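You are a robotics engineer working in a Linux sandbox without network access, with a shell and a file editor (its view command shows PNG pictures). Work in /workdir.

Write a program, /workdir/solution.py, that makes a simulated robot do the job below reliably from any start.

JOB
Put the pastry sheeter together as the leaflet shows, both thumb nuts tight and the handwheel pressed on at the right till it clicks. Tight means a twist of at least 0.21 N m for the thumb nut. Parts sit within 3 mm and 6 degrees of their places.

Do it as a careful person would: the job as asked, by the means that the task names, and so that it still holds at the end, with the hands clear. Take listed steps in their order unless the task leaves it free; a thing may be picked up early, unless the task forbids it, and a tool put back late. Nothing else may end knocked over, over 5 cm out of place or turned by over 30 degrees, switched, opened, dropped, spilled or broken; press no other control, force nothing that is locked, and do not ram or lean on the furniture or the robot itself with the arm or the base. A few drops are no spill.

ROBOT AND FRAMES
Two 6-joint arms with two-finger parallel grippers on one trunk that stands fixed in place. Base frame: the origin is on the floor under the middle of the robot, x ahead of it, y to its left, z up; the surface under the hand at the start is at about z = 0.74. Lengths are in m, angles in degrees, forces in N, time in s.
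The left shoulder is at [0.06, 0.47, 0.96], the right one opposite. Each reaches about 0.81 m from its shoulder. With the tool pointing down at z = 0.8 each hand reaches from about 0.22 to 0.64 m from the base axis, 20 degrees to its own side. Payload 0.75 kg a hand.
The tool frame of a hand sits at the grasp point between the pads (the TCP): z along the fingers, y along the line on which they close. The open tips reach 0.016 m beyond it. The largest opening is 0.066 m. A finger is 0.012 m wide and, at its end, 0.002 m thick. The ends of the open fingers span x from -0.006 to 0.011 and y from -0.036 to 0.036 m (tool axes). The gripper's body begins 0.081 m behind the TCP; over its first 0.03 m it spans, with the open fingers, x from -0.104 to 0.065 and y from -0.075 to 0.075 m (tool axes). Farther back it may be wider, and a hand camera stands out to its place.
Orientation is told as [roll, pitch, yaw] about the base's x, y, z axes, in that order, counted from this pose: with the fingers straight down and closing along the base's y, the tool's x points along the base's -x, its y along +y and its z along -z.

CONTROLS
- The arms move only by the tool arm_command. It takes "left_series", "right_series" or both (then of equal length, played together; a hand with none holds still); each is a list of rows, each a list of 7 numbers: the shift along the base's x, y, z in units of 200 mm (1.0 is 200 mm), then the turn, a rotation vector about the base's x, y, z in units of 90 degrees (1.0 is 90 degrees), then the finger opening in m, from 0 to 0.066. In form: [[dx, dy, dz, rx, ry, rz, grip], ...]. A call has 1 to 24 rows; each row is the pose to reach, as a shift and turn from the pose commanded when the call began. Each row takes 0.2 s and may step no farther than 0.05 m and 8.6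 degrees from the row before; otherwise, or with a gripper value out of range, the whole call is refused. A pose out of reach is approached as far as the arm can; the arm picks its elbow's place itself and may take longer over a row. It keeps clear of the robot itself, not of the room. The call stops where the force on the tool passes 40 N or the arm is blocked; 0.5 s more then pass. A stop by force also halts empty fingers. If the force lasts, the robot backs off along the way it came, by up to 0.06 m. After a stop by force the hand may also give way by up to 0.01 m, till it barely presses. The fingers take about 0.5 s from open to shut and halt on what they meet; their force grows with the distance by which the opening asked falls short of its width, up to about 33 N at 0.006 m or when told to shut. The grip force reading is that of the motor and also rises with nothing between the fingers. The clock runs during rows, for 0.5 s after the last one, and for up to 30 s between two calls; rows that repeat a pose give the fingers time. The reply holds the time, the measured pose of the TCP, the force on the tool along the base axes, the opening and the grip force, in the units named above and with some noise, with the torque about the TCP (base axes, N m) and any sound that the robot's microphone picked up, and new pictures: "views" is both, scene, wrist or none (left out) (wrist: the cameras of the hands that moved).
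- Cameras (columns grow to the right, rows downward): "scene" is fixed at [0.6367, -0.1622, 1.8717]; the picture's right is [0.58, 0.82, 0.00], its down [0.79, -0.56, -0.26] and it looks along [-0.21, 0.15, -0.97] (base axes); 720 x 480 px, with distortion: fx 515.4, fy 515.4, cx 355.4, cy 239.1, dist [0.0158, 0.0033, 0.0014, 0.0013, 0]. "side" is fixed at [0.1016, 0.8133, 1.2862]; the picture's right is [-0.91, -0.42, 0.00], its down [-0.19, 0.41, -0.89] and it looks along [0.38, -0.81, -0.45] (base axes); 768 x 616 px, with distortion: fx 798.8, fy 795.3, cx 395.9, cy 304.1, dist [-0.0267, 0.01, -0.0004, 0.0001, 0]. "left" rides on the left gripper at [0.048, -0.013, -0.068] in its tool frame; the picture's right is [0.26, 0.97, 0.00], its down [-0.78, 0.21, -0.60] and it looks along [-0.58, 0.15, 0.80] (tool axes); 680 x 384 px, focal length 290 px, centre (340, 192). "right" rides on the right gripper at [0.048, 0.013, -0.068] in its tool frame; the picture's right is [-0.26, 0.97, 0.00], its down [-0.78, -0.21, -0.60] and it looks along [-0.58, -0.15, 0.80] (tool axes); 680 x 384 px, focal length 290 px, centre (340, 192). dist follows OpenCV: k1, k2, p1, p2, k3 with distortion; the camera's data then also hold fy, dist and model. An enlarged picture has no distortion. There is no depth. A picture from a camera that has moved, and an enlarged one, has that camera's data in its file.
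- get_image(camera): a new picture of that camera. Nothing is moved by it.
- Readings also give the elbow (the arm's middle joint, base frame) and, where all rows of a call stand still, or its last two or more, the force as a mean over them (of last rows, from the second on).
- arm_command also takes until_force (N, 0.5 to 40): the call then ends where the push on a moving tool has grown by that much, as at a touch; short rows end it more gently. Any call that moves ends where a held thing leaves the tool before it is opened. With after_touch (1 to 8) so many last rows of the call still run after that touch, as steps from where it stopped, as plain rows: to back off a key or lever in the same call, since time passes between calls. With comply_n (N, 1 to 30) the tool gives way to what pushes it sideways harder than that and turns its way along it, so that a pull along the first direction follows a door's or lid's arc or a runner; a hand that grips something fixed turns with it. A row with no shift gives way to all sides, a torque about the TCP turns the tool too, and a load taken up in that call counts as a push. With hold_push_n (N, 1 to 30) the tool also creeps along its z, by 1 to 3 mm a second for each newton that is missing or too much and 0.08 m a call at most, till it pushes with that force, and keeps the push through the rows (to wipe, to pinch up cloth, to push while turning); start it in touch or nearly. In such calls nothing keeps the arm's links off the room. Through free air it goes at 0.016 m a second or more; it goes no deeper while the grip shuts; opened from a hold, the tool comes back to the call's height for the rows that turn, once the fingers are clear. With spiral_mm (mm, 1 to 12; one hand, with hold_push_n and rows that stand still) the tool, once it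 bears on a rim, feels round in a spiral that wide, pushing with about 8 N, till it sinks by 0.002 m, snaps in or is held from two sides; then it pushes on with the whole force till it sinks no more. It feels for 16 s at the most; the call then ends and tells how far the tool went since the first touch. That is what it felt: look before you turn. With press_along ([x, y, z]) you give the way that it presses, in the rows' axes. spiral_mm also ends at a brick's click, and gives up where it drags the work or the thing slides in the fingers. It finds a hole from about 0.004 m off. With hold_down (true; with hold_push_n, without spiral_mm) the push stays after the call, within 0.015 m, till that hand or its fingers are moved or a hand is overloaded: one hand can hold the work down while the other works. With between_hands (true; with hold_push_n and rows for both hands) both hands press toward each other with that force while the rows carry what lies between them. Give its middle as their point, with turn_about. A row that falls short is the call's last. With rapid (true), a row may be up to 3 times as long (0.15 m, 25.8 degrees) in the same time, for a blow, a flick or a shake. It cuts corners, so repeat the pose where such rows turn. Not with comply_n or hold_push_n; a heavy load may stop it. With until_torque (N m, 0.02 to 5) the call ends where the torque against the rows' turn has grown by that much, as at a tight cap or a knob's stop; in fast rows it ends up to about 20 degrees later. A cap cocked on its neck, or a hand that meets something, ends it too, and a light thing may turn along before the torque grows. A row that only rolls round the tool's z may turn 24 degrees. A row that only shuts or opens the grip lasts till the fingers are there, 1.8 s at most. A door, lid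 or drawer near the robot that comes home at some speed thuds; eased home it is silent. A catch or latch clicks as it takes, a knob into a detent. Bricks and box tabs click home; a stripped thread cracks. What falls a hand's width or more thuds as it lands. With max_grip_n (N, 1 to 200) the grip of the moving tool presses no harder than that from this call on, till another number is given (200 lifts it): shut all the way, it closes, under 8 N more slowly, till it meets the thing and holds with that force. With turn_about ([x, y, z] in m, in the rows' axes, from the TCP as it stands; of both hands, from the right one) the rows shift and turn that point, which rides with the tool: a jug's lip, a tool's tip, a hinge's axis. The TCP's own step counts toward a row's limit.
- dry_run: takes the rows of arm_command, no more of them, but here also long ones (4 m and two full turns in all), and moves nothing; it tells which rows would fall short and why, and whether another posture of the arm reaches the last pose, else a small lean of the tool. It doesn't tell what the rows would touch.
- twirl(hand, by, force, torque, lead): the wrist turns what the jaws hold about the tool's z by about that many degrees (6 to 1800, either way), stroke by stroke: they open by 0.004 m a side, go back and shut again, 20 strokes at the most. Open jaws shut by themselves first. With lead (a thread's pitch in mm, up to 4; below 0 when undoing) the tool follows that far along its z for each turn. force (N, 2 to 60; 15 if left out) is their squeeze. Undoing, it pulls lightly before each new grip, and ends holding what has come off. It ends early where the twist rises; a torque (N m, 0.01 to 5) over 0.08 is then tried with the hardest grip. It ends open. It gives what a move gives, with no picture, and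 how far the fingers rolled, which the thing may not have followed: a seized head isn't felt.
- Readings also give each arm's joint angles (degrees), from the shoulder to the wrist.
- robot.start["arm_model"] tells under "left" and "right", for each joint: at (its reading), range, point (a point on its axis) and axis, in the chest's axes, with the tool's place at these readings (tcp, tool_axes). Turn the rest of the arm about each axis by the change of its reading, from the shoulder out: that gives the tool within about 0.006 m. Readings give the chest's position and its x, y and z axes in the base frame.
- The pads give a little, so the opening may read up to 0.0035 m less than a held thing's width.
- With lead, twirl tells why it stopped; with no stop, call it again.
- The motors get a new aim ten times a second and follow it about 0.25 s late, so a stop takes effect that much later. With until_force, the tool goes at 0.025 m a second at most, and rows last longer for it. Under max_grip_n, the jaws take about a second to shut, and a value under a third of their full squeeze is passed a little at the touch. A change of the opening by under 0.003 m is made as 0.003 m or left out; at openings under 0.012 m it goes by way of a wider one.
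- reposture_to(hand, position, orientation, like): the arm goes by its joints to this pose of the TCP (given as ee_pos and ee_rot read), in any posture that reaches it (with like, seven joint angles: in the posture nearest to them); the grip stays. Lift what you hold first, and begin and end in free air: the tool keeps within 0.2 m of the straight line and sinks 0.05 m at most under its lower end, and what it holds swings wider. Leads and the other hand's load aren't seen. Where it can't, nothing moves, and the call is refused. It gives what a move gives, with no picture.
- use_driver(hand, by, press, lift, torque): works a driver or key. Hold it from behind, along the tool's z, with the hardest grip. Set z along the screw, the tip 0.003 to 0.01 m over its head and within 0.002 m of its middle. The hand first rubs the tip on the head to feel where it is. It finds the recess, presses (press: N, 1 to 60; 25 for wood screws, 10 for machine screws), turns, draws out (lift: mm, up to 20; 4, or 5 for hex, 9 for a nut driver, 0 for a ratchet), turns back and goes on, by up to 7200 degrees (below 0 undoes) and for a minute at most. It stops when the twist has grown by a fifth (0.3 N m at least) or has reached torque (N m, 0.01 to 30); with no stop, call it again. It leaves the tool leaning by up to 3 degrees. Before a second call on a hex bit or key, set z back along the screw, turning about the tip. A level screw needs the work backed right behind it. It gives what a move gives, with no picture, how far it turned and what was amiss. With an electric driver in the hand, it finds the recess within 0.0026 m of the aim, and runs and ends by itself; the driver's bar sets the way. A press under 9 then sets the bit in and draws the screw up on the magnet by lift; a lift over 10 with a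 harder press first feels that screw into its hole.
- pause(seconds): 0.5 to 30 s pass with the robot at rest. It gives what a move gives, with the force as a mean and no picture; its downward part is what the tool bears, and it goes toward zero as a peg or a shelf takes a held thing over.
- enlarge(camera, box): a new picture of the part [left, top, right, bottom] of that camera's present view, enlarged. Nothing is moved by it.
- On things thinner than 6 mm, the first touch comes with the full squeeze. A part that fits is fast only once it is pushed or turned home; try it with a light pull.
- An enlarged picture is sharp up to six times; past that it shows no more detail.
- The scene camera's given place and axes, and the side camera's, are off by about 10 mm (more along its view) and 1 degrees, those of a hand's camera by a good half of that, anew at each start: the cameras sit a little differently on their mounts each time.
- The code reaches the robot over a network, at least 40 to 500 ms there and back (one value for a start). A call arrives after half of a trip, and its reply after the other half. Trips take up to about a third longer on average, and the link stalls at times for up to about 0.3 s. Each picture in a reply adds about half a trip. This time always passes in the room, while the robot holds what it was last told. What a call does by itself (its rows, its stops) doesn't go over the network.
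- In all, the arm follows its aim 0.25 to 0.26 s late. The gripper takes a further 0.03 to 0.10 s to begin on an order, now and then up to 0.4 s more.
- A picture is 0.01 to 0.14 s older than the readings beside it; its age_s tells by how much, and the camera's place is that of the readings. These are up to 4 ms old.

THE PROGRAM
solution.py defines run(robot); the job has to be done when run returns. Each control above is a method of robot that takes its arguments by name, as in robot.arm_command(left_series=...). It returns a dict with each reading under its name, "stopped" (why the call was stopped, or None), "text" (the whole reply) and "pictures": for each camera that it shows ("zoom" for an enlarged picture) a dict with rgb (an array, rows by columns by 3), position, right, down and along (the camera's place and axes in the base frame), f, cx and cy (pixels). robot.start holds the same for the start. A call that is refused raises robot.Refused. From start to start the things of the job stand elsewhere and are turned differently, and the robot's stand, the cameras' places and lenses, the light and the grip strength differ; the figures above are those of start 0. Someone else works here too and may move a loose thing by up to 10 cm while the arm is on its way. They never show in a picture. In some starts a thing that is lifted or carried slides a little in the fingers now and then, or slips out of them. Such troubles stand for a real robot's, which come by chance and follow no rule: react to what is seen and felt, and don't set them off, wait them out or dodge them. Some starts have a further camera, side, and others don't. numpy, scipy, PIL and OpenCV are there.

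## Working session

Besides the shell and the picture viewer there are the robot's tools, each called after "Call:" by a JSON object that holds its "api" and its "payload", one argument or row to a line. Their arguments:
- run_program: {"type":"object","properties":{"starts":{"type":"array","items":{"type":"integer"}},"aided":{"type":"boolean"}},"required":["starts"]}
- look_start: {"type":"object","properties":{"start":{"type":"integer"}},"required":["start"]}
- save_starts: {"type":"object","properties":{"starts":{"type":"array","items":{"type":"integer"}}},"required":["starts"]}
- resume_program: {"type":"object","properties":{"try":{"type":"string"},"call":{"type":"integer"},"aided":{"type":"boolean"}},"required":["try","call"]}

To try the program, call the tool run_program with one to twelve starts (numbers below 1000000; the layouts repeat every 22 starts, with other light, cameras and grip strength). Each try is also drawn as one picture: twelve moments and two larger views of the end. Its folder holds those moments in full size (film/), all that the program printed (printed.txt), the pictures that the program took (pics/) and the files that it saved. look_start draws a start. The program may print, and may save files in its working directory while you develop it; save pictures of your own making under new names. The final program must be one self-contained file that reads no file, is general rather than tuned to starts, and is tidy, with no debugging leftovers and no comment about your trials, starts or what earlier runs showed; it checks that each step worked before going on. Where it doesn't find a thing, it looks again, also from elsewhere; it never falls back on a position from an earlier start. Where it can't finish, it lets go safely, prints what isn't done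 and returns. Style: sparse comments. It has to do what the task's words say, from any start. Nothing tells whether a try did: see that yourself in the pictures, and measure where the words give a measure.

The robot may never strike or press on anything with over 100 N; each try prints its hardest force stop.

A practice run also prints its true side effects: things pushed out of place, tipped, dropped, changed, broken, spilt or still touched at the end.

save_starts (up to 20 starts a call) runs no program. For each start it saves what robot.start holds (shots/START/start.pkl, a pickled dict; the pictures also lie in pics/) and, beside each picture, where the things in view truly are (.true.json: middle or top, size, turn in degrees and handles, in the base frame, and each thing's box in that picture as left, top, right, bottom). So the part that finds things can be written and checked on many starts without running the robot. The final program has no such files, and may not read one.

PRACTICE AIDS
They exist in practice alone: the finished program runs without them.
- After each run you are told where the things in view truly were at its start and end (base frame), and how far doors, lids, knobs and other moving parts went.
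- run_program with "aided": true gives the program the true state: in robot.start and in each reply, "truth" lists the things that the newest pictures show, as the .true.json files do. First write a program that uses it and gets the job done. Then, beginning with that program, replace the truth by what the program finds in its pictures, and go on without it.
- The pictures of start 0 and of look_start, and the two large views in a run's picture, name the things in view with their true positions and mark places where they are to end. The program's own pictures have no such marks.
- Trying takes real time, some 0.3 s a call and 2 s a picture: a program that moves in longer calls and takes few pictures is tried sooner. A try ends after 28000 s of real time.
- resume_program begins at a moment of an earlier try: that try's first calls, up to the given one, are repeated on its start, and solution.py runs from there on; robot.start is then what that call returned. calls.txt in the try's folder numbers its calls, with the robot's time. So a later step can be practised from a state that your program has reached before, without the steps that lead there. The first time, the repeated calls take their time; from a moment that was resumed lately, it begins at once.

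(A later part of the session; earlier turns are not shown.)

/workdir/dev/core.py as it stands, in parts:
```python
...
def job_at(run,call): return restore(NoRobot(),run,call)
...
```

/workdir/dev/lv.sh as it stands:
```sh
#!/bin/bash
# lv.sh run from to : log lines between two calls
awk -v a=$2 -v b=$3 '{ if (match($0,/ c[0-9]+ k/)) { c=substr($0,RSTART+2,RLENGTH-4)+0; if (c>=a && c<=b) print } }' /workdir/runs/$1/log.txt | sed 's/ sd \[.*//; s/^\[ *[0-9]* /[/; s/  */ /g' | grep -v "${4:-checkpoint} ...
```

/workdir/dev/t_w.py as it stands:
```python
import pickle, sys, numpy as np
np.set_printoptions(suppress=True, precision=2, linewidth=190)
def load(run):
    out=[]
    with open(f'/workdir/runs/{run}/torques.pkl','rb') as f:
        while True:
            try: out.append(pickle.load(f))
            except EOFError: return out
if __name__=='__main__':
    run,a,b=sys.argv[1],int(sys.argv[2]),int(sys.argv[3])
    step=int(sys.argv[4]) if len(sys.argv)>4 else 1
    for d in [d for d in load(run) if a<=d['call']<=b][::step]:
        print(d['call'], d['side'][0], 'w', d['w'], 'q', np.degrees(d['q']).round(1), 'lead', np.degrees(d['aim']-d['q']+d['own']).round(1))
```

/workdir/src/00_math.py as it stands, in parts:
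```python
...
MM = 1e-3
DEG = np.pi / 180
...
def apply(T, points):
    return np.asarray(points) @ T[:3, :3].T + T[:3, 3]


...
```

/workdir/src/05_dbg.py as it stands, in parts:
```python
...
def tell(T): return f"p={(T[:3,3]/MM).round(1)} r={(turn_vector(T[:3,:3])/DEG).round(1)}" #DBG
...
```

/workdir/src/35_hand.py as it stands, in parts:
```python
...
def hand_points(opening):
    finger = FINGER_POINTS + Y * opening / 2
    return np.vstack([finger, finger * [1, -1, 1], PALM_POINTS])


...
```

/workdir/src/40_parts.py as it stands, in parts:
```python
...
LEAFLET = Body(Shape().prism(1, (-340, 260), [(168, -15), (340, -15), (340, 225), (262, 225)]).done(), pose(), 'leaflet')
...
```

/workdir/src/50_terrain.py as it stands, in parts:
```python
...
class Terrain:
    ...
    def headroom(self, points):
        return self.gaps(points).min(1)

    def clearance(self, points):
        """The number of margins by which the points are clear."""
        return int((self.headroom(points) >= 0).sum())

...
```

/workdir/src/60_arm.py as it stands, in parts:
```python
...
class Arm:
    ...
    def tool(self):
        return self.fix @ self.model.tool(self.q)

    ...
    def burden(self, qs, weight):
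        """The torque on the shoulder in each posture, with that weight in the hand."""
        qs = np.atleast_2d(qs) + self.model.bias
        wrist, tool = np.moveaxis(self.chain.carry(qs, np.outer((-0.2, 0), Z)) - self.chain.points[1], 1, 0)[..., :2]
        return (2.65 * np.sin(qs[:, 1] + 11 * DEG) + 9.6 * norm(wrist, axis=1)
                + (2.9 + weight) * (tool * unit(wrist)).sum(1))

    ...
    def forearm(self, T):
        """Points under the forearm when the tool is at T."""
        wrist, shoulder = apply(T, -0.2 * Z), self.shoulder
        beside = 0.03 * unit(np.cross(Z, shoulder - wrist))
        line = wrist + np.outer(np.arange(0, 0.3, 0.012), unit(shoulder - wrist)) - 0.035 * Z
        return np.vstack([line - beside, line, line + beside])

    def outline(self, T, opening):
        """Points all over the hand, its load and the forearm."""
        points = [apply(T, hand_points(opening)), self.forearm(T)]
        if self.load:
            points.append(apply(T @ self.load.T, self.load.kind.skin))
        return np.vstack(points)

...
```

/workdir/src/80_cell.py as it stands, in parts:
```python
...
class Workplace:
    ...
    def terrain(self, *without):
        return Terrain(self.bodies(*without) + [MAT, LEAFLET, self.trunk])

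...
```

Call:
{"api": "run_program", "payload": {
  "starts": [154,155,156,139,140,141,143,145,152,153,168,172]
}}

```text
start 154: the program ran to its end; ended at 1605 s after 778 calls; force stops 0; side effects: none; picture: runs/036_start154/film.png
truly, at the start (base frame, m): flour pan middle [0.354, -0.331, 0.763], turned -101.0 degrees; lower bearing middle [0.406, 0.236, 0.768], turned -177.0 degrees; lower bearing middle [0.351, 0.205, 0.768], turned -1.0 degrees; gap block middle [0.431, 0.154, 0.775], turned 113.0 degrees; gap block middle [0.521, 0.404, 0.775], turned -32.0 degrees; top block middle [0.497, 0.126, 0.768], turned -110.0 degrees; top block middle [0.426, 0.355, 0.768], turned 93.0 degrees; steel roller middle [0.563, 0.251, 0.777], turned -11.0 degrees; wooden roller middle [0.643, 0.244, 0.777], turned -11.0 degrees; dough table middle [0.439, -0.317, 0.766], turned -101.0 degrees; dough table middle [0.488, -0.439, 0.766], turned -102.0 degrees; finger guard middle [0.331, 0.011, 0.777], turned -101.0 degrees; bridge plate middle [0.482, 0.276, 0.777], turned -101.0 degrees; thumb nut middle [0.282, -0.285, 0.764], turned -101.0 degrees; thumb nut middle [0.354, -0.45, 0.749], turned 172.0 degrees; handwheel middle [0.314, -0.188, 0.793], turned -11.0 degrees
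truly, at the end (base frame, m): flour pan middle [0.499, -0.021, 0.778], turned 79.0 degrees; lower bearing middle [0.515, 0.061, 0.808], turned -101.0 degrees; lower bearing middle [0.482, -0.107, 0.808], turned 79.0 degrees; gap block middle [0.482, -0.107, 0.842], turned 79.0 degrees; gap block middle [0.515, 0.061, 0.842], turned -101.0 degrees; top block middle [0.481, -0.106, 0.876], turned -101.0 degrees; top block middle [0.515, 0.06, 0.876], turned -101.0 degrees; steel roller middle [0.497, -0.03, 0.815], turned -11.0 degrees; wooden roller middle [0.498, -0.023, 0.856], turned -11.0 degrees; dough table middle [0.559, -0.035, 0.832], turned -101.0 degrees; dough table middle [0.438, -0.011, 0.832], turned 78.0 degrees; finger guard middle [0.463, -0.015, 0.871], turned -101.0 degrees; bridge plate middle [0.499, -0.024, 0.904], turned -101.0 degrees; thumb nut middle [0.494, 0.065, 0.905], turned 138.0 degrees; thumb nut middle [0.502, -0.11, 0.905], turned -85.0 degrees; handwheel middle [0.474, -0.143, 0.815], turned -11.0 degrees
The left thumb nut holds 0.41 N m.
The right thumb nut holds 0.43 N m.
The handwheel has clicked.
The sheeter is put together.

start 155: the program ran to its end; ended at 1636 s after 839 calls; force stops 0; side effects: none; picture: runs/036_start155/film.png
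truly, at the start (base frame, m): flour pan middle [0.474, -0.285, 0.763], turned -90.0 degrees; lower bearing middle [0.397, 0.502, 0.75], turned -87.0 degrees; lower bearing middle [0.347, 0.318, 0.768], turned 44.0 degrees; gap block middle [0.348, 0.424, 0.775], turned 173.0 degrees; gap block middle [0.45, 0.521, 0.757], turned 28.0 degrees; top block middle [0.556, 0.472, 0.768], turned 5.0 degrees; top block middle [0.479, -0.109, 0.768], turned 115.0 degrees; steel roller middle [0.565, 0.326, 0.777], turned 0.0 degrees; wooden roller middle [0.645, 0.334, 0.777], turned 0.0 degrees; dough table middle [0.554, -0.255, 0.766], turned -90.0 degrees; dough table middle [0.629, -0.333, 0.766], turned 88.0 degrees; finger guard middle [0.385, 0.045, 0.777], turned -90.0 degrees; bridge plate middle [0.481, 0.335, 0.777], turned -90.0 degrees; thumb nut middle [0.393, -0.214, 0.764], turned -145.0 degrees; thumb nut middle [0.372, -0.45, 0.749], turned 147.0 degrees; handwheel middle [0.407, -0.154, 0.793], turned 0.0 degrees
truly, at the end (base frame, m): flour pan middle [0.556, 0.043, 0.778], turned -90.0 degrees; lower bearing middle [0.555, -0.04, 0.808], turned -90.0 degrees; lower bearing middle [0.555, 0.13, 0.808], turned -90.0 degrees; gap block middle [0.555, -0.04, 0.842], turned 90.0 degrees; gap block middle [0.556, 0.13, 0.842], turned -90.0 degrees; top block middle [0.555, 0.13, 0.876], turned -90.0 degrees; top block middle [0.555, -0.04, 0.876], turned 90.0 degrees; steel roller middle [0.555, 0.038, 0.815], turned 0.0 degrees; wooden roller middle [0.556, 0.045, 0.856], turned 0.0 degrees; dough table middle [0.617, 0.044, 0.832], turned -90.0 degrees; dough table middle [0.493, 0.045, 0.832], turned 90.0 degrees; finger guard middle [0.52, 0.045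, 0.871], turned -90.0 degrees; bridge plate middle [0.556, 0.044, 0.904], turned -90.0 degrees; thumb nut middle [0.534, 0.13, 0.905], turned 133.0 degrees; thumb nut middle [0.576, -0.04, 0.905], turned 2.0 degrees; handwheel middle [0.554, -0.077, 0.815], turned 0.0 degrees
The left thumb nut holds 0.40 N m.
The right thumb nut holds 0.39 N m.
The handwheel has clicked.
The sheeter is put together.

start 156: the program ran to its end; ended at 1518 s after 831 calls; force stops 0; side effects: none; picture: runs/036_start156/film.png
truly, at the start (base frame, m): flour pan middle [0.439, -0.445, 0.763], turned 84.0 degrees; lower bearing middle [0.396, 0.395, 0.768], turned -2.0 degrees; lower bearing middle [0.49, 0.422, 0.753], turned -12.0 degrees; gap block middle [0.36, 0.244, 0.775], turned 97.0 degrees; gap block middle [0.326, 0.173, 0.775], turned 170.0 degrees; top block middle [0.333, 0.307, 0.768], turned -14.0 degrees; top block middle [0.348, 0.098, 0.768], turned 53.0 degrees; steel roller middle [0.543, 0.252, 0.777], turned -2.0 degrees; wooden roller middle [0.623, 0.257, 0.777], turned -2.0 degrees; dough table middle [0.52, -0.37, 0.766], turned 89.0 degrees; dough table middle [0.637, -0.41, 0.76], turned -88.0 degrees; finger guard middle [0.352, -0.021, 0.777], turned -92.0 degrees; bridge plate middle [0.459, 0.264, 0.777], turned -92.0 degrees; thumb nut middle [0.304, -0.328, 0.764], turned -116.0 degrees; thumb nut middle [0.301, -0.467, 0.749], turned 131.0 degrees; handwheel middle [0.365, -0.221, 0.793], turned -2.0 degrees
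truly, at the end (base frame, m): flour pan middle [0.522, -0.027, 0.778], turned 87.0 degrees; lower bearing middle [0.518, -0.114, 0.808], turned 87.0 degrees; lower bearing middle [0.526, 0.057, 0.808], turned 87.0 degrees; gap block middle [0.526, 0.057, 0.842], turned -93.0 degrees; gap block middle [0.518, -0.114, 0.842], turned 87.0 degrees; top block middle [0.526, 0.057, 0.876], turned -93.0 degrees; top block middle [0.518, -0.113, 0.876], turned -92.0 degrees; steel roller middle [0.522, -0.036, 0.815], turned -3.0 degrees; wooden roller middle [0.522, -0.029, 0.856], turned -3.0 degrees; dough table middle [0.584, -0.031, 0.832], turned -92.0 degrees; dough table middle [0.46, -0.025, 0.832], turned -93.0 degrees; finger guard middle [0.485, -0.026, 0.871], turned -93.0 degrees; bridge plate middle [0.521, -0.029, 0.904], turned -92.0 degrees; thumb nut middle [0.504, 0.057, 0.905], turned -40.0 degrees; thumb nut middle [0.539, -0.114, 0.905], turned -120.0 degrees; handwheel middle [0.516, -0.151, 0.815], turned -3.0 degrees
The left thumb nut holds 0.41 N m.
The right thumb nut holds 0.43 N m.
The handwheel has clicked.
The sheeter is put together.

start 139: the program ran to its end; ended at 1511 s after 750 calls; force stops 0; side effects: none; picture: runs/036_start139/film.png
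truly, at the start (base frame, m): flour pan middle [0.375, -0.377, 0.763], turned -88.0 degrees; lower bearing middle [0.339, 0.1, 0.768], turned -59.0 degrees; lower bearing middle [0.287, 0.327, 0.768], turned 3.0 degrees; gap block middle [0.373, 0.437, 0.757], turned -149.0 degrees; gap block middle [0.228, 0.211, 0.775], turned -24.0 degrees; top block middle [0.264, 0.079, 0.768], turned -94.0 degrees; top block middle [0.444, 0.089, 0.768], turned 128.0 degrees; steel roller middle [0.445, 0.237, 0.777], turned 2.0 degrees; wooden roller middle [0.525, 0.248, 0.777], turned 2.0 degrees; dough table middle [0.46, -0.366, 0.766], turned 93.0 degrees; dough table middle [0.607, -0.397, 0.765], turned -151.0 degrees; finger guard middle [0.275, -0.05, 0.777], turned -88.0 degrees; bridge plate middle [0.361, 0.242, 0.777], turned -88.0 degrees; thumb nut middle [0.252, -0.339, 0.764], turned 165.0 degrees; thumb nut middle [0.275, -0.414, 0.764], turned 38.0 degrees; handwheel middle [0.303, -0.248, 0.793], turned 2.0 degrees
truly, at the end (base frame, m): flour pan middle [0.445, -0.045, 0.778], turned -88.0 degrees; lower bearing middle [0.447, -0.13, 0.808], turned -88.0 degrees; lower bearing middle [0.442, 0.04, 0.808], turned -88.0 degrees; gap block middle [0.442, 0.04, 0.842], turned 92.0 degrees; gap block middle [0.447, -0.13, 0.842], turned 92.0 degrees; top block middle [0.447, -0.13, 0.876], turned -88.0 degrees; top block middle [0.442, 0.04, 0.876], turned -88.0 degrees; steel roller middle [0.445, -0.052, 0.815], turned 2.0 degrees; wooden roller middle [0.445, -0.044, 0.856], turned 2.0 degrees; dough table middle [0.507, -0.042, 0.832], turned -88.0 degrees; dough table middle [0.383, -0.046, 0.832], turned -88.0 degrees; finger guard middle [0.408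, -0.047, 0.871], turned -88.0 degrees; bridge plate middle [0.445, -0.045, 0.904], turned 92.0 degrees; thumb nut middle [0.421, 0.039, 0.905], turned -34.0 degrees; thumb nut middle [0.468, -0.129, 0.905], turned 168.0 degrees; handwheel middle [0.449, -0.167, 0.815], turned 2.0 degrees
The left thumb nut holds 0.41 N m.
The right thumb nut holds 0.49 N m.
The handwheel has clicked.
The sheeter is put together.

start 140: the program ran to its end; ended at 1606 s after 1008 calls; force stops 0; side effects: none; picture: runs/036_start140/film.png
truly, at the start (base frame, m): flour pan middle [0.441, -0.336, 0.763], turned -92.0 degrees; lower bearing middle [0.54, 0.442, 0.75], turned 42.0 degrees; lower bearing middle [0.361, 0.174, 0.768], turned -24.0 degrees; gap block middle [0.379, 0.395, 0.775], turned -66.0 degrees; gap block middle [0.356, 0.282, 0.775], turned -155.0 degrees; top block middle [0.47, 0.132, 0.768], turned -157.0 degrees; top block middle [0.325, 0.086, 0.768], turned 143.0 degrees; steel roller middle [0.548, 0.273, 0.777], turned -2.0 degrees; wooden roller middle [0.628, 0.279, 0.777], turned -2.0 degrees; dough table middle [0.522, -0.308, 0.766], turned -92.0 degrees; dough table middle [0.64, -0.371, 0.766], turned -117.0 degrees; finger guard middle [0.36, -0.004, 0.777], turned -92.0 degrees; bridge plate middle [0.464, 0.283, 0.777], turned -92.0 degrees; thumb nut middle [0.362, -0.304, 0.764], turned -92.0 degrees; thumb nut middle [0.358, -0.429, 0.764], turned 31.0 degrees; handwheel middle [0.377, -0.203, 0.793], turned -2.0 degrees
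truly, at the end (base frame, m): flour pan middle [0.53, -0.008, 0.778], turned -91.0 degrees; lower bearing middle [0.528, -0.094, 0.808], turned -92.0 degrees; lower bearing middle [0.532, 0.077, 0.808], turned -92.0 degrees; gap block middle [0.532, 0.076, 0.842], turned 88.0 degrees; gap block middle [0.528, -0.094, 0.842], turned -91.0 degrees; top block middle [0.533, 0.076, 0.876], turned -92.0 degrees; top block middle [0.19, 0.086, 0.063], turned 53.0 degrees; steel roller middle [0.53, -0.016, 0.815], turned -2.0 degrees; wooden roller middle [0.53, -0.008, 0.856], turned -2.0 degrees; dough table middle [0.522, -0.308, 0.766], turned -92.0 degrees; dough table middle [0.64, -0.371, 0.766], turned -117.0 degrees; finger guard middle [0.36, -0.004, 0.777], turned -92.0 degrees; bridge plate middle [0.464, 0.283, 0.777], turned -92.0 degrees; thumb nut middle [0.362, -0.304, 0.764], turned -92.0 degrees; thumb nut middle [0.358, -0.429, 0.764], turned 31.0 degrees; handwheel middle [0.377, -0.203, 0.793], turned -2.0 degrees
Giving up: the top block is no longer where it was.
Not done: right top block, back dough table, front dough table, finger guard, bridge plate, left thumb nut, right thumb nut, handwheel.

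start 141: the program ran to its end; ended at 1545 s after 797 calls; force stops 0; side effects: none; picture: runs/036_start141/film.png
truly, at the start (base frame, m): flour pan middle [0.454, -0.32, 0.763], turned -87.0 degrees; lower bearing middle [0.365, 0.174, 0.768], turned -61.0 degrees; lower bearing middle [0.441, 0.474, 0.75], turned 149.0 degrees; gap block middle [0.333, 0.404, 0.775], turned 108.0 degrees; gap block middle [0.441, 0.164, 0.775], turned -4.0 degrees; top block middle [0.506, 0.153, 0.768], turned 61.0 degrees; top block middle [0.367, 0.295, 0.768], turned 156.0 degrees; steel roller middle [0.511, 0.295, 0.777], turned 3.0 degrees; wooden roller middle [0.591, 0.308, 0.777], turned 3.0 degrees; dough table middle [0.533, -0.286, 0.766], turned -87.0 degrees; dough table middle [0.689, -0.348, 0.764], turned 6.0 degrees; finger guard middle [0.347, 0.004, 0.777], turned -87.0 degrees; bridge plate middle [0.427, 0.299, 0.777], turned -87.0 degrees; thumb nut middle [0.467, -0.205, 0.764], turned -104.0 degrees; thumb nut middle [0.335, -0.301, 0.764], turned -124.0 degrees; handwheel middle [0.38, -0.193, 0.793], turned 3.0 degrees
truly, at the end (base frame, m): flour pan middle [0.517, 0.013, 0.778], turned -88.0 degrees; lower bearing middle [0.521, -0.072, 0.808], turned -87.0 degrees; lower bearing middle [0.513, 0.098, 0.808], turned -87.0 degrees; gap block middle [0.512, 0.098, 0.842], turned -87.0 degrees; gap block middle [0.52, -0.072, 0.842], turned 93.0 degrees; top block middle [0.521, -0.072, 0.876], turned 93.0 degrees; top block middle [0.512, 0.098, 0.876], turned 93.0 degrees; steel roller middle [0.518, 0.006, 0.815], turned 3.0 degrees; wooden roller middle [0.516, 0.013, 0.856], turned 3.0 degrees; dough table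 middle [0.579, 0.016, 0.832], turned 93.0 degrees; dough table middle [0.455, 0.01, 0.832], turned 93.0 degrees; finger guard middle [0.48, 0.012, 0.871], turned -87.0 degrees; bridge plate middle [0.516, 0.013, 0.904], turned 93.0 degrees; thumb nut middle [0.491, 0.097, 0.905], turned -175.0 degrees; thumb nut middle [0.542, -0.071, 0.905], turned -50.0 degrees; handwheel middle [0.523, -0.109, 0.815], turned 3.0 degrees
The left thumb nut holds 0.47 N m.
The right thumb nut holds 0.45 N m.
The handwheel has clicked.
The sheeter is put together.

start 143: the program ran to its end; ended at 1808 s after 761 calls; force stops 0; side effects: none; picture: runs/036_start143/film.png
truly, at the start (base frame, m): flour pan middle [0.418, -0.348, 0.763], turned -92.0 degrees; lower bearing middle [0.349, 0.362, 0.768], turned 171.0 degrees; lower bearing middle [0.416, 0.407, 0.768], turned -138.0 degrees; gap block middle [0.307, 0.118, 0.775], turned 167.0 degrees; gap block middle [0.327, 0.411, 0.775], turned -90.0 degrees; top block middle [0.406, 0.137, 0.768], turned 159.0 degrees; top block middle [0.454, 0.131, 0.768], turned 31.0 degrees; steel roller middle [0.528, 0.26, 0.777], turned -2.0 degrees; wooden roller middle [0.608, 0.266, 0.777], turned -2.0 degrees; dough table middle [0.499, -0.321, 0.766], turned -92.0 degrees; dough table middle [0.59, -0.411, 0.766], turned -108.0 degrees; finger guard middle [0.339, -0.015, 0.777], turned -92.0 degrees; bridge plate middle [0.444, 0.271, 0.777], turned -92.0 degrees; thumb nut middle [0.309, -0.322, 0.764], turned -59.0 degrees; thumb nut middle [0.388, -0.462, 0.749], turned 80.0 degrees; handwheel middle [0.355, -0.214, 0.793], turned -2.0 degrees
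truly, at the end (base frame, m): flour pan middle [0.509, -0.021, 0.778], turned 88.0 degrees; lower bearing middle [0.506, -0.106, 0.808], turned -92.0 degrees; lower bearing middle [0.512, 0.064, 0.808], turned 88.0 degrees; gap block middle [0.507, -0.106, 0.842], turned 88.0 degrees; gap block middle [0.512, 0.064, 0.842], turned 88.0 degrees; top block middle [0.513, 0.064, 0.876], turned -92.0 degrees; top block middle [0.506, -0.106, 0.876], turned 88.0 degrees; steel roller middle [0.508, -0.028, 0.815], turned -2.0 degrees; wooden roller middle [0.51, -0.021, 0.856], turned -2.0 degrees; dough table middle [0.571, -0.024, 0.832], turned -92.0 degrees; dough table middle [0.447, -0.018, 0.832], turned -92.0 degrees; finger guard middle [0.474, -0.019, 0.871], turned -92.0 degrees; bridge plate middle [0.51, -0.021, 0.904], turned -92.0 degrees; thumb nut middle [0.491, 0.065, 0.905], turned 162.0 degrees; thumb nut middle [0.528, -0.107, 0.905], turned -15.0 degrees; handwheel middle [0.505, -0.143, 0.815], turned -2.0 degrees
The left thumb nut holds 0.40 N m.
The right thumb nut holds 0.46 N m.
The handwheel has clicked.
The sheeter is put together.

start 145: the program ran to its end; ended at 1402 s after 740 calls; force stops 0; side effects: none; picture: runs/036_start145/film.png
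truly, at the start (base frame, m): flour pan middle [0.382, -0.3, 0.763], turned -89.0 degrees; lower bearing middle [0.367, 0.451, 0.768], turned 129.0 degrees; lower bearing middle [0.269, 0.4, 0.768], turned 123.0 degrees; gap block middle [0.388, 0.196, 0.775], turned -84.0 degrees; gap block middle [0.296, 0.267, 0.775], turned -89.0 degrees; top block middle [0.272, 0.229, 0.768], turned -74.0 degrees; top block middle [0.279, 0.177, 0.768], turned 101.0 degrees; steel roller middle [0.465, 0.313, 0.777], turned 1.0 degrees; wooden roller middle [0.545, 0.322, 0.777], turned 1.0 degrees; dough table middle [0.462, -0.269, 0.766], turned -89.0 degrees; dough table middle [0.552, -0.268, 0.766], turned -89.0 degrees; finger guard middle [0.289, 0.029, 0.777], turned -89.0 degrees; bridge plate middle [0.38, 0.32, 0.777], turned -89.0 degrees; thumb nut middle [0.263, -0.304, 0.764], turned -12.0 degrees; thumb nut middle [0.28, -0.418, 0.749], turned -13.0 degrees; handwheel middle [0.313, -0.169, 0.793], turned 1.0 degrees
truly, at the end (base frame, m): lower bearing middle [0.457, 0.117, 0.808], turned -89.0 degrees; lower bearing middle [0.459, -0.053, 0.808], turned -89.0 degrees; gap block middle [0.46, -0.053, 0.842], turned -89.0 degrees; gap block middle [0.458, 0.117, 0.842], turned 91.0 degrees; top block middle [0.457, 0.117, 0.876], turned 91.0 degrees; top block middle [0.459, -0.053, 0.876], turned -90.0 degrees; steel roller middle [0.458, 0.025, 0.815], turned 1.0 degrees; wooden roller middle [0.458, 0.032, 0.856], turned 1.0 degrees; dough table middle [0.52, 0.032, 0.832], turned 91.0 degrees; dough table middle [0.396, 0.03, 0.832], turned -89.0 degrees; finger guard middle [0.423, 0.03, 0.871], turned -89.0 degrees; bridge plate middle [0.458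, 0.031, 0.904], turned 91.0 degrees; thumb nut middle [0.436, 0.116, 0.905], turned -131.0 degrees; thumb nut middle [0.48, -0.053, 0.905], turned -137.0 degrees; handwheel middle [0.46, -0.091, 0.815], turned 1.0 degrees
The left thumb nut holds 0.51 N m.
The right thumb nut holds 0.45 N m.
The handwheel has clicked.
The sheeter is put together.

start 152: the program ran to its end; ended at 706 s after 383 calls; force stops 0; side effects: sh upper is still touched; picture: runs/036_start152/film.png
truly, at the start (base frame, m): flour pan middle [0.341, -0.461, 0.763], turned -104.0 degrees; lower bearing middle [0.408, 0.298, 0.768], turned 139.0 degrees; lower bearing middle [0.491, 0.279, 0.768], turned -121.0 degrees; gap block middle [0.383, -0.01, 0.775], turned 167.0 degrees; gap block middle [0.379, 0.111, 0.775], turned 168.0 degrees; top block middle [0.442, 0.022, 0.768], turned -98.0 degrees; top block middle [0.49, -0.009, 0.768], turned -128.0 degrees; steel roller middle [0.58, 0.109, 0.777], turned -14.0 degrees; wooden roller middle [0.66, 0.097, 0.777], turned -14.0 degrees; dough table middle [0.426, -0.452, 0.766], turned -104.0 degrees; dough table middle [0.558, -0.525, 0.765], turned -59.0 degrees; finger guard middle [0.336, -0.119, 0.777], turned -104.0 degrees; bridge plate middle [0.501, 0.138, 0.777], turned -104.0 degrees; thumb nut middle [0.215, -0.453, 0.764], turned -55.0 degrees; thumb nut middle [0.256, -0.502, 0.764], turned -27.0 degrees; handwheel middle [0.308, -0.317, 0.793], turned -14.0 degrees
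truly, at the end (base frame, m): flour pan middle [0.501, -0.16, 0.778], turned 76.0 degrees; lower bearing middle [0.48, -0.244, 0.808], turned 76.0 degrees; lower bearing middle [0.522, -0.079, 0.808], turned 76.0 degrees; gap block middle [0.479, -0.243, 0.842], turned 76.0 degrees; gap block middle [0.522, -0.079, 0.842], turned 76.0 degrees; top block middle [0.442, 0.022, 0.768], turned -98.0 degrees; top block middle [0.49, -0.009, 0.768], turned -128.0 degrees; steel roller middle [0.498, -0.17, 0.815], turned 166.0 degrees; wooden roller middle [0.659, 0.096, 0.82], turned -12.0 degrees; dough table middle [0.426, -0.452, 0.766], turned -104.0 degrees; dough table middle [0.558, -0.525, 0.765], turned -59.0 degrees; finger guard middle [0.336, -0.119, 0.777], turned -104.0 degrees; bridge plate middle [0.501, 0.138, 0.777], turned -104.0 degrees; thumb nut middle [0.215, -0.453, 0.764], turned -55.0 degrees; thumb nut middle [0.256, -0.502, 0.764], turned -27.0 degrees; handwheel middle [0.308, -0.317, 0.793], turned -14.0 degrees
Giving up: the left arm cannot lift its load.
While standing back: the left arm cannot lift its load.
While standing back: the left arm cannot lift its load.
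While standing back: the left arm cannot lift its load.
While standing back: the left arm cannot lift its load.
Not done: wooden roller, left top block, right top block, back dough table, front dough table, finger guard, bridge plate, left thumb nut, right thumb nut, handwheel.

start 153: the program ran to its end; ended at 616 s after 313 calls; force stops 0; side effects: none; picture: runs/036_start153/film.png
truly, at the start (base frame, m): flour pan middle [0.398, -0.546, 0.762], turned -127.0 degrees; lower bearing middle [0.489, 0.311, 0.768], turned 130.0 degrees; lower bearing middle [0.348, 0.009, 0.768], turned -57.0 degrees; gap block middle [0.379, 0.366, 0.757], turned -28.0 degrees; gap block middle [0.317, -0.149, 0.775], turned 47.0 degrees; top block middle [0.414, 0.007, 0.768], turned 133.0 degrees; top block middle [0.356, 0.118, 0.768], turned 152.0 degrees; steel roller middle [0.551, 0.162, 0.777], turned -3.0 degrees; wooden roller middle [0.632, 0.166, 0.777], turned -3.0 degrees; dough table middle [0.51, -0.418, 0.766], turned -93.0 degrees; dough table middle [0.657, -0.451, 0.759], turned -84.0 degrees; finger guard middle [0.357, -0.11, 0.777], turned -93.0 degrees; bridge plate middle [0.468, 0.175, 0.777], turned -93.0 degrees; thumb nut middle [0.315, -0.383, 0.764], turned 97.0 degrees; thumb nut middle [0.311, -0.478, 0.764], turned -100.0 degrees; handwheel middle [0.368, -0.309, 0.793], turned -3.0 degrees
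truly, at the end (base frame, m): flour pan middle [0.526, -0.119, 0.778], turned 87.0 degrees; lower bearing middle [0.531, -0.034, 0.808], turned -93.0 degrees; lower bearing middle [0.522, -0.204, 0.808], turned -93.0 degrees; gap block middle [0.379, 0.366, 0.757], turned -28.0 degrees; gap block middle [0.317, -0.149, 0.775], turned 47.0 degrees; top block middle [0.575, -0.527, 0.768], turned 87.0 degrees; top block middle [0.356, 0.118, 0.768], turned 152.0 degrees; steel roller middle [0.401, -0.046, 0.774], turned -3.0 degrees; wooden roller middle [0.632, 0.166, 0.777], turned -3.0 degrees; dough table middle [0.51, -0.418, 0.766], turned -93.0 degrees; dough table middle [0.657, -0.451, 0.759], turned -84.0 degrees; finger guard middle [0.357, -0.11, 0.777], turned -93.0 degrees; bridge plate middle [0.468, 0.175, 0.777], turned -93.0 degrees; thumb nut middle [0.315, -0.383, 0.764], turned 97.0 degrees; thumb nut middle [0.311, -0.478, 0.764], turned -100.0 degrees; handwheel middle [0.368, -0.309, 0.793], turned -3.0 degrees
Giving up: the steel roller keeps eluding the hand.
Not done: steel roller, left gap block, right gap block, wooden roller, left top block, right top block, back dough table, front dough table, finger guard, bridge plate, left thumb nut, right thumb nut, handwheel.

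start 168: the program ran to its end; ended at 1927 s after 976 calls; force stops 0; side effects: none; picture: runs/036_start168/film.png
truly, at the start (base frame, m): flour pan middle [0.316, -0.557, 0.763], turned 72.0 degrees; lower bearing middle [0.396, 0.2, 0.768], turned 135.0 degrees; lower bearing middle [0.467, -0.04, 0.768], turned 142.0 degrees; gap block middle [0.424, -0.022, 0.775], turned 75.0 degrees; gap block middle [0.586, 0.197, 0.775], turned 86.0 degrees; top block middle [0.365, 0.078, 0.768], turned 88.0 degrees; top block middle [0.469, 0.268, 0.757], turned 173.0 degrees; steel roller middle [0.567, 0.061, 0.777], turned -14.0 degrees; wooden roller middle [0.647, 0.051, 0.777], turned -14.0 degrees; dough table middle [0.462, -0.432, 0.766], turned -111.0 degrees; dough table middle [0.512, -0.603, 0.766], turned 80.0 degrees; finger guard middle [0.327, -0.17, 0.777], turned -104.0 degrees; bridge plate middle [0.487, 0.089, 0.777], turned -104.0 degrees; thumb nut middle [0.256, -0.52, 0.764], turned 16.0 degrees; thumb nut middle [0.186, -0.63, 0.749], turned -134.0 degrees; handwheel middle [0.302, -0.369, 0.793], turned -13.0 degrees
truly, at the end (base frame, m): flour pan middle [0.492, -0.209, 0.778], turned -104.0 degrees; lower bearing middle [0.511, -0.127, 0.808], turned 76.0 degrees; lower bearing middle [0.471, -0.293, 0.808], turned 76.0 degrees; gap block middle [0.471, -0.293, 0.842], turned -104.0 degrees; gap block middle [0.512, -0.127, 0.842], turned -104.0 degrees; top block middle [0.512, -0.127, 0.876], turned 77.0 degrees; top block middle [0.471, -0.292, 0.876], turned 77.0 degrees; steel roller middle [0.49, -0.217, 0.815], turned 166.0 degrees; wooden roller middle [0.491, -0.209, 0.856], turned -14.0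 degrees; dough table middle [0.552, -0.224, 0.832], turned -104.0 degrees; dough table middle [0.432, -0.195, 0.832], turned -104.0 degrees; finger guard middle [0.456, -0.201, 0.871], turned -104.0 degrees; bridge plate middle [0.492, -0.209, 0.904], turned -104.0 degrees; thumb nut middle [0.491, -0.122, 0.905], turned 134.0 degrees; thumb nut middle [0.492, -0.297, 0.905], turned 24.0 degrees; handwheel middle [0.463, -0.329, 0.815], turned -14.0 degrees
The left thumb nut holds 0.48 N m.
The right thumb nut holds 0.47 N m.
The handwheel has clicked.
The sheeter is put together.

start 172: the program ran to its end; ended at 1441 s after 785 calls; force stops 0; side effects: none; picture: runs/036_start172/film.png
truly, at the start (base frame, m): flour pan middle [0.409, -0.337, 0.763], turned -100.0 degrees; lower bearing middle [0.404, 0.229, 0.768], turned 145.0 degrees; lower bearing middle [0.389, 0.166, 0.768], turned -109.0 degrees; gap block middle [0.355, 0.079, 0.775], turned 127.0 degrees; gap block middle [0.415, 0.477, 0.75], turned -77.0 degrees; top block middle [0.411, -0.14, 0.768], turned -43.0 degrees; top block middle [0.485, 0.134, 0.768], turned 127.0 degrees; steel roller middle [0.607, 0.248, 0.777], turned -10.0 degrees; wooden roller middle [0.687, 0.242, 0.777], turned -10.0 degrees; dough table middle [0.493, -0.322, 0.766], turned -100.0 degrees; dough table middle [0.58, -0.399, 0.766], turned 84.0 degrees; finger guard middle [0.38, 0.003, 0.777], turned -100.0 degrees; bridge plate middle [0.525, 0.271, 0.777], turned -100.0 degrees; thumb nut middle [0.33, -0.321, 0.764], turned 59.0 degrees; thumb nut middle [0.428, -0.457, 0.752], turned 138.0 degrees; handwheel middle [0.366, -0.196, 0.793], turned -10.0 degrees
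truly, at the end (base frame, m): flour pan middle [0.547, -0.026, 0.778], turned -101.0 degrees; lower bearing middle [0.563, 0.057, 0.808], turned 80.0 degrees; lower bearing middle [0.532, -0.111, 0.808], turned 80.0 degrees; gap block middle [0.531, -0.111, 0.842], turned 80.0 degrees; gap block middle [0.562, 0.057, 0.842], turned -100.0 degrees; top block middle [0.531, -0.111, 0.876], turned -101.0 degrees; top block middle [0.562, 0.056, 0.876], turned 80.0 degrees; steel roller middle [0.546, -0.034, 0.815], turned -10.0 degrees; wooden roller middle [0.546, -0.027, 0.856], turned -10.0 degrees; dough table middle [0.607, -0.039, 0.832], turned 80.0 degrees; dough table middle [0.485, -0.017, 0.832], turned 80.0 degrees; finger guard middle [0.512, -0.021, 0.871], turned -100.0 degrees; bridge plate middle [0.546, -0.027, 0.904], turned 80.0 degrees; thumb nut middle [0.541, 0.06, 0.905], turned -30.0 degrees; thumb nut middle [0.552, -0.115, 0.905], turned -99.0 degrees; handwheel middle [0.525, -0.148, 0.815], turned -11.0 degrees
The left thumb nut holds 0.47 N m.
The right thumb nut holds 0.39 N m.
The handwheel has clicked.
The sheeter is put together.
```

```bash
cd /workdir; grep TROUBLE runs/036_*/log.txt | sed 's/runs.036_start//; s/.log.txt:. *[0-9]*//' | cut -c1-130; echo; dev/lv.sh 036_start152 325 383 'checkpoint\|above\|sheeter' 170
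```

```text
140 c180 k69] TROUBLE the fingers missed the lower bearing
140 c188 k71] TROUBLE the lower bearing is no longer where it was
140 c265 k95] TROUBLE the steel roller has shifted in the fingers
140 c422 k149] TROUBLE the top block is no longer where it was
140 c456 k173] TROUBLE the top block is no longer where it was
140 c526 k212] TROUBLE the top block is no longer where it was
140 c612 k266] TROUBLE no top block is in sight
140 c666 k298] TROUBLE the top block is no longer where it was
140 c734 k339] TROUBLE the top block is no longer where it was
140 c824 k396] TROUBLE the top block is no longer where it was
140 c910 k445] TROUBLE the top block is no longer where it was
140 c949 k470] TROUBLE the top block is no longer where it was
140 c983 k494] TROUBLE the top block is no longer where it was
140 c1006 k508] TROUBLE the top block is no longer where it was
143 c142 k61] TROUBLE the lower bearing is no longer where it was
145 c160 k65] TROUBLE the lower bearing has shifted in the fingers
145 c399 k150] TROUBLE the dough table is no longer where it was
152 c353 k126] TROUBLE the left arm cannot lift its load
152 c356 k128] TROUBLE the left arm cannot lift its load
152 c359 k130] TROUBLE the left arm cannot lift its load
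152 c362 k132] TROUBLE the left arm cannot lift its load
152 c365 k134] TROUBLE the left arm cannot lift its load
152 c368 k136] TROUBLE the left arm cannot lift its load
152 c371 k138] TROUBLE the left arm cannot lift its load
152 c374 k140] TROUBLE the left arm cannot lift its load
152 c377 k142] TROUBLE the left arm cannot lift its load
153 c231 k85] TROUBLE the steel roller keeps eluding the hand
153 c241 k90] TROUBLE the steel roller keeps eluding the hand
153 c251 k95] TROUBLE the steel roller keeps eluding the hand
153 c261 k100] TROUBLE the steel roller keeps eluding the hand
153 c271 k105] TROUBLE the steel roller keeps eluding the hand
153 c281 k110] TROUBLE the steel roller keeps eluding the hand
153 c291 k115] TROUBLE the steel roller keeps eluding the hand
153 c301 k120] TROUBLE the steel roller keeps eluding the hand
153 c311 k125] TROUBLE the steel roller keeps eluding the hand
154 c422 k154] TROUBLE the dough table is no longer where it was
156 c457 k163] TROUBLE the right arm cannot go straight there
168 c118 k52] TROUBLE the flour pan does not sit right
168 c678 k240] TROUBLE the bridge plate sticks on the way in
172 c80 k35] TROUBLE the right arm was stopped: stopped in row 8 (right hand): the held thing left the tool; the commanded pose is

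[c325 k115] feel 0.85 n 864 slip 1 [ 0.54 0.3 0.09 -0.1 0.29 0.17] sway [0. 0. 0. 0. 0. 0.]
[c325 k116] == right gap block
[c326 k117] plan right gap block: right g384 w21 cost 0.4 via 0 [0.4] tilt [0] open 34 rel 2 
[c329 k117] sight right wrong 0.5 score 0.70 n 921 [ 0.52 0.02 0.3 -0.04 -0.01 0.01]
[c329 k118] feel 0.81 n 789 slip 1 [ 0.06 0.05 0.07 -0.1 0.21 0.03] sway [0. 0. 0. 0. 0. 0.]
[c333 k119] peck [ 0.45 -0.27 59.95 -0.11 -0.13 0.06]
[c334 k119] down 0 [ 0.17 0.22 1.81 0.15 -0.05 -0.22]
[c339 k119] sight right wrong 0.5 score 0.74 n 1065 [ 0.22 0.07 -0.13 0. 0.02 -0.02]
[c339 k120] inspect right gap block 0.79 n 403 [-0.14 0.38 -0.27 0.38 -0.29 -1.13]
[c339 k121] == wooden roller
[c340 k122] plan wooden roller: left g58 w38 cost 27.7 via 1 [17.5, 0.0, 0.5, 0.3] tilt [33, 15] open 50 rel 0 p=[-155. 130. 19.] r=[ -0. -0. -150.]
[c340 k122] plan wooden roller: left g58 w38 cost 27.6 via 1 [17.5, 0.1, 0.3, 0.3] tilt [33, 15] open 50 rel 0 p=[-170. 140. 19.] r=[ 0. 0. 150.]
[c345 k122] recheck wooden roller 0.85 0.85 n 270 p=[ 89.6 290. 20.9] r=[-0.4 0. -0.1] by [-1.04 2.27 2.12]
[c345 k123] plan wooden roller: left g71 w38 cost 29.1 via 1 [20.3, 0.1, 0.5, 0.3] tilt [33, 15] open 50 rel 0 p=[-170. 150. 19.] r=[ 0. 0. -30.]
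[c347 k123] recheck wooden roller 0.89 0.89 n 286 p=[ 89.3 290. 20.8] r=[-0.4 0. -0.1] by [-0.3 -0.04 2.06]
[c349 k124] at grasp [-0.66 0.83 0.23 -0.04 0.15 0.08]
[c350 k124] shut 37.0 of 37.5 force 31.5 [-0.02 0.8 0.62 -0.05 0.06 0.1 ]
[c352 k124] feel 0.92 n 205 slip 1 [ 0.27 -0.06 0.9 0.01 -0.09 -0.04] sway [0. 0. 0. 0. 0. 0.]
[c352 k125] == wooden roller
[c353 k126] plan wooden roller: left g100 w38 cost 7.8 via 1 [0.1, 0.6, 0.2] tilt [15] open 50 rel 0 p=[-170. 150. 19.] r=[ 0. 0. -30.]
[c353 k126] TROUBLE the left arm cannot lift its load
[c353 k126] == wooden roller
[c355 k126] feel 0.92 n 205 slip 1 [ 0.01 0. 0.04 -0. -0.04 0.01] sway [0. 0. 0. 0. 0. 0.]
[c356 k128] plan wooden roller: left g100 w38 cost 7.8 via 1 [0.1, 0.6, 0.2] tilt [15] open 50 rel 0 p=[-170. 150. 19.] r=[ 0. 0. -30.]
[c356 k128] TROUBLE the left arm cannot lift its load
[c356 k128] == wooden roller
[c358 k128] feel 0.91 n 205 slip 1 [ 0.02 0.01 0.02 -0. -0.03 0. ] sway [0. 0. 0. 0. 0. 0.]
[c359 k130] plan wooden roller: left g100 w38 cost 7.8 via 1 [0.1, 0.6, 0.2] tilt [15] open 50 rel 0 p=[-170. 150. 19.] r=[ 0. 0. -30.]
[c359 k130] TROUBLE the left arm cannot lift its load
[c359 k130] == wooden roller
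[c361 k130] feel 0.92 n 206 slip 1 [ 0.01 0. 0.02 -0. -0.03 0.01] sway [0. 0. 0. 0. 0. 0.]
[c362 k132] plan wooden roller: left g100 w38 cost 7.8 via 1 [0.1, 0.6, 0.2] tilt [15] open 50 rel 0 p=[-170. 150. 19.] r=[ 0. 0. -30.]
[c362 k132] TROUBLE the left arm cannot lift its load
[c362 k132] == wooden roller
[c364 k132] feel 0.91 n 206 slip 1 [ 0.02 0. 0.02 -0. -0.02 0. ] sway [0. 0. 0. 0. 0. 0.]
[c365 k134] plan wooden roller: left g100 w38 cost 7.8 via 1 [0.1, 0.6, 0.2] tilt [15] open 50 rel 0 p=[-170. 150. 19.] r=[ 0. 0. -30.]
[c365 k134] TROUBLE the left arm cannot lift its load
[c365 k134] == wooden roller
[c367 k134] feel 0.92 n 206 slip 1 [ 0.01 0. 0.01 -0. -0.02 0. ] sway [0. 0. 0. 0. 0. 0.]
[c368 k136] plan wooden roller: left g100 w38 cost 7.8 via 1 [0.1, 0.6, 0.2] tilt [15] open 50 rel 0 p=[-170. 150. 19.] r=[ 0. 0. -30.]
[c368 k136] TROUBLE the left arm cannot lift its load
[c368 k136] == wooden roller
[c370 k136] feel 0.92 n 206 slip 1 [ 0.01 0. 0.01 -0. -0.02 0. ] sway [0. 0. 0. 0. 0. 0.]
[c371 k138] plan wooden roller: left g100 w38 cost 7.8 via 1 [0.1, 0.6, 0.2] tilt [15] open 50 rel 0 p=[-170. 150. 19.] r=[ 0. 0. -30.]
[c371 k138] TROUBLE the left arm cannot lift its load
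[c371 k138] == wooden roller
[c373 k138] feel 0.91 n 206 slip 1 [ 0.01 -0. 0.01 0. -0.01 -0. ] sway [0. 0. 0. 0. 0. 0.]
[c374 k140] plan wooden roller: left g100 w38 cost 7.8 via 1 [0.1, 0.6, 0.2] tilt [15] open 50 rel 0 p=[-170. 150. 19.] r=[ 0. 0. -30.]
[c374 k140] TROUBLE the left arm cannot lift its load
[c374 k140] == wooden roller
[c376 k140] feel 0.91 n 206 slip 1 [ 0.01 0. 0. 0. -0.01 -0. ] sway [0. 0. 0. 0. 0. 0.]
[c377 k142] plan wooden roller: left g100 w38 cost 7.8 via 1 [0.1, 0.6, 0.2] tilt [15] open 50 rel 0 p=[-170. 150. 19.] r=[ 0. 0. -30.]
[c377 k142] TROUBLE the left arm cannot lift its load
[c377 k142] plan wooden roller aside: left g100 w38 cost 7.0 via 1 [0.0, 0.0] tilt [15] open 50 rel 0 p=[-185. 225. 19.] r=[0. 0. 0.]
[c379 k142] feel 0.91 n 206 slip 1 [ 0.01 -0. 0.01 -0. -0.01 0. ] sway [0. 0. 0. 0. 0. 0.]
[c379 k143] plan wooden roller aside: left g100 w38 cost 7.0 via 1 [0.0, 0.0] tilt [15] open 50 rel 0 p=[-185. 225. 19.] r=[0. 0. 0.]
[c381 k143] feel 0.91 n 206 slip 1 [ 0. 0. 0. -0. -0.01 0. ] sway [0. 0. 0. 0. 0. 0.]
[c381 k144] plan wooden roller aside: left g100 w38 cost 7.0 via 1 [0.0, 0.0] tilt [15] open 50 rel 0 p=[-185. 225. 19.] r=[0. 0. 0.]
[c383 k144] feel 0.91 n 206 slip 1 [ 0.01 0. 0. 0. -0.01 -0. ] sway [0. 0. 0. 0. 0. 0.]
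[c383 k145] plan wooden roller aside: left g100 w38 cost 7.0 via 1 [0.0, 0.0] tilt [15] open 50 rel 0 p=[-185. 225. 19.] r=[0. 0. 0.]
[c383 k145] END cpu 134 rss 401
```

```bash
cd /workdir && python3 dev/t_w.py 036_start152 346 360; cat src/50_terrain.py; cd dev; cat > t_tuck.py <<'E'
from core import *
job=job_at('036_start152',352); arm=job.arms[0]; terrain=job.terrain()
print('q',arm.q/DEG,'burden',arm.burden(arm.q,arm.weight),'tool',tell(arm.tool),'load',tell(arm.tool@arm.load.T), 'fix', tell(arm.fix))
arm.fix=np.eye(4)
print('clear now',terrain.clearance(arm.outline(arm.tool,arm.opening)), terrain.headroom(arm.outline(arm.tool,arm.opening))/MM)
T=arm.tool
for n,p in (('hand',apply(T,hand_points(arm.opening))),('fore',arm.forearm(T)),('load',apply(T@arm.load.T,arm.load.kind.skin))): print(n,terrain.headroom(p)/MM)
for e in (0,1,3,6,9,15,24):
    print(e,[terrain.clearance(arm.outline(arm.model.tool(arm.q+np.array([0,0,-e,0,p,0])*DEG),arm.opening)) for p in range(0,80,8)])
print(LEAFLET.T[:3,3])
E
python3 t_tuck.py
```

```text
346 l w [-12.4    7.1    1.4   -0.01   0.16  -0.02] q [29.9 57.5 47.5  9.  41.5 97.2] lead [ 0.   1.4 -0.5  0.2 -0.1 -0.4]
348 l w [-14.5    8.1    0.7   -0.12  -0.13   0.02] q [29.9 57.8 46.8  8.9 41.7 97.3] lead [-0.   1.1  0.1  0.3 -0.4 -0.5]
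349 l w [-15.1    8.4    1.9   -0.04  -0.03  -0.02] q [30.1 65.4 39.7  9.2 41.4 97.1] lead [ 0.1  1.4 -0.6 -0.2  0.1  0.1]
350 l w [-7.3   4.6   2.5   0.08  0.21 -0.06] q [30.1 65.5 39.5  9.2 41.5 97.2] lead [ 0.1  1.3 -0.4 -0.1  0.   0. ]
351 l w [-11.5    7.    -3.5   -0.07  -0.11  -0.01] q [30.  65.1 30.9  8.1 52.7 98.7] lead [-0.1  0.  -1.  -0.2  0.3  0.4]
354 l w [-10.5    6.4   -4.1   -0.1   -0.16   0.03] q [30.  65.1 30.9  7.9 52.8 98.7] lead [-0.1  0.  -0.9 -0.1  0.2  0.4]
357 l w [-10.9    6.1   -4.6   -0.08  -0.14   0.01] q [30.  65.1 30.9  7.9 52.8 98.7] lead [-0.1  0.  -0.9 -0.1  0.2  0.4]
360 l w [-10.5    5.5   -3.9   -0.1   -0.15   0.03] q [30.  65.1 30.9  7.9 52.8 98.7] lead [-0.1  0.  -0.9 -0.1  0.2  0.4]
# ---------------------------------------------------------------- free space

MARGINS = np.array([1, 2.5, 5, 10]) * MM
CORNER, CELLS = np.array([-330, -760]), np.array([760, 1520])


def relief(body):
    """The body's heights on a millimetre grid, grown by each margin, and the grid's first cell."""
    key = body.T.tobytes()
    if body.relief is None or body.relief[0] != key:
        def cells(points, border):
            xy = apply(body.T, points)[:, :2] / MM - CORNER
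            return [np.clip(v, 0, CELLS).astype(int) for v in (xy.min(0) - border, xy.max(0) + border + 1)]

        low, high = cells(body.shape.vertices, 12)
        height = np.full(np.maximum(high - low, 1), -1, np.float32)
        for planes, corners in zip(body.shape.planes, body.shape.corners):
            a, b = cells(corners, 1)
            n = planes[:, :3] @ body.T[:3, :3].T
            rise = np.where(np.abs(n[:, 2]) < 1e-5, 1e-5, n[:, 2])
            xy = (np.mgrid[a[0]:b[0], a[1]:b[1]].transpose(1, 2, 0) + CORNER) * MM
            z = -(xy @ n[:, :2].T + planes[:, 3] - n @ body.T[:3, 3]) / rise
            top, bottom = z[..., rise > 0].min(-1), z[..., rise < 0].max(-1)
            patch = height[a[0] - low[0]:b[0] - low[0], a[1] - low[1]:b[1] - low[1]]
            np.maximum(patch, np.where(top >= bottom, top, -1), out=patch)
        grown = []
        for margin in MARGINS:
            r = np.arange(-int(margin / MM), int(margin / MM) + 1)
            disc = (np.hypot(*np.meshgrid(r, r)) <= margin / MM).astype(np.uint8)
            grown.append(cv2.dilate(height, disc) + np.float32(margin))
        body.relief = key, low, np.array(grown)[:, :high[0] - low[0], :high[1] - low[1]]
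    return body.relief[1:]


class Terrain:
    """What stands on the bench, as seen from straight above."""

    def __init__(self, bodies):
        self.heights = np.empty((len(MARGINS), *CELLS), np.float32)
        self.heights[:] = (BENCH + MARGINS)[:, None, None]
        for body in bodies:
            (i, j), grown = relief(body)
            patch = self.heights[:, i:i + grown.shape[1], j:j + grown.shape[2]]
            np.maximum(patch, grown, out=patch)

    def gaps(self, points):
        """For each margin, how far the points are above the obstacles."""
        i, j = np.clip(points[..., :2] / MM - CORNER + 0.5, 0, CELLS - 1).astype(int).reshape(-1, 2).T
        return points[..., 2].ravel() - self.heights[:, i, j]

    def headroom(self, points):
        return self.gaps(points).min(1)

    def clearance(self, points):
        """The number of margins by which the points are clear."""
        return int((self.headroom(points) >= 0).sum())

    def first_hit(self, eye, place):
        """Where the line from eye to place first meets the obstacles."""
        line = place + np.outer(np.arange(0.2, 0, -0.004), unit(eye - place))
        hits = line[self.gaps(line)[0] < 8 * MM]
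        return hits[0] if len(hits) else place

    def topple(self, kind, T):
        """The pose in which a part comes to rest when it is let down from T."""
        for _ in range(5):
            points, centre = apply(T, kind.skin[::5]), apply(T, kind.shape.centre)
            hull = ConvexHull(np.column_stack([(points - centre)[:, :2], self.gaps(points)[0]]), qhull_options='QJ')
            planes = hull.equations[hull.equations[:, 2] < -0.01]
            tip = np.cross(Z, planes[(planes[:, 3] / planes[:, 2]).argmin(), :3])
            T = moved(T, np.r_[0, 0, 0, tip / max(norm(tip) / 0.15, 1)], centre)
        return moved(T, -(self.headroom(apply(T, kind.skin))[0] + MARGINS[0]) * Z)


GROUND = Terrain([MAT])


q [30.   65.24 30.69  7.99 53.   98.65] burden [12.52] tool p=[ 84.2 296.2  72.4] r=[-112.2  121.7  -43.9] load p=[ 89.7 288.9  61.6] r=[  0.1 -27.6  -1. ] fix p=[ 0.   0.  -2.1] r=[0. 0. 0.]
clear now 4 [32.36 30.84 26.62  8.97]
hand [49.98 48.48 45.98 40.98]
fore [195.06 193.54 179.92 174.08]
load [32.36 30.84 26.62  8.97]
0 [4, 3, 3, 0, 1, 0, 0, 4, 4, 4]
1 [4, 4, 4, 2, 2, 0, 0, 4, 4, 4]
3 [4, 4, 4, 4, 4, 2, 1, 4, 4, 4]
6 [4, 4, 4, 4, 4, 4, 4, 4, 4, 4]
9 [4, 4, 4, 4, 4, 4, 4, 4, 4, 4]
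15 [4, 4, 4, 4, 4, 4, 4, 4, 4, 4]
24 [4, 4, 4, 4, 4, 4, 4, 4, 4, 4]
[0. 0. 0.]
```

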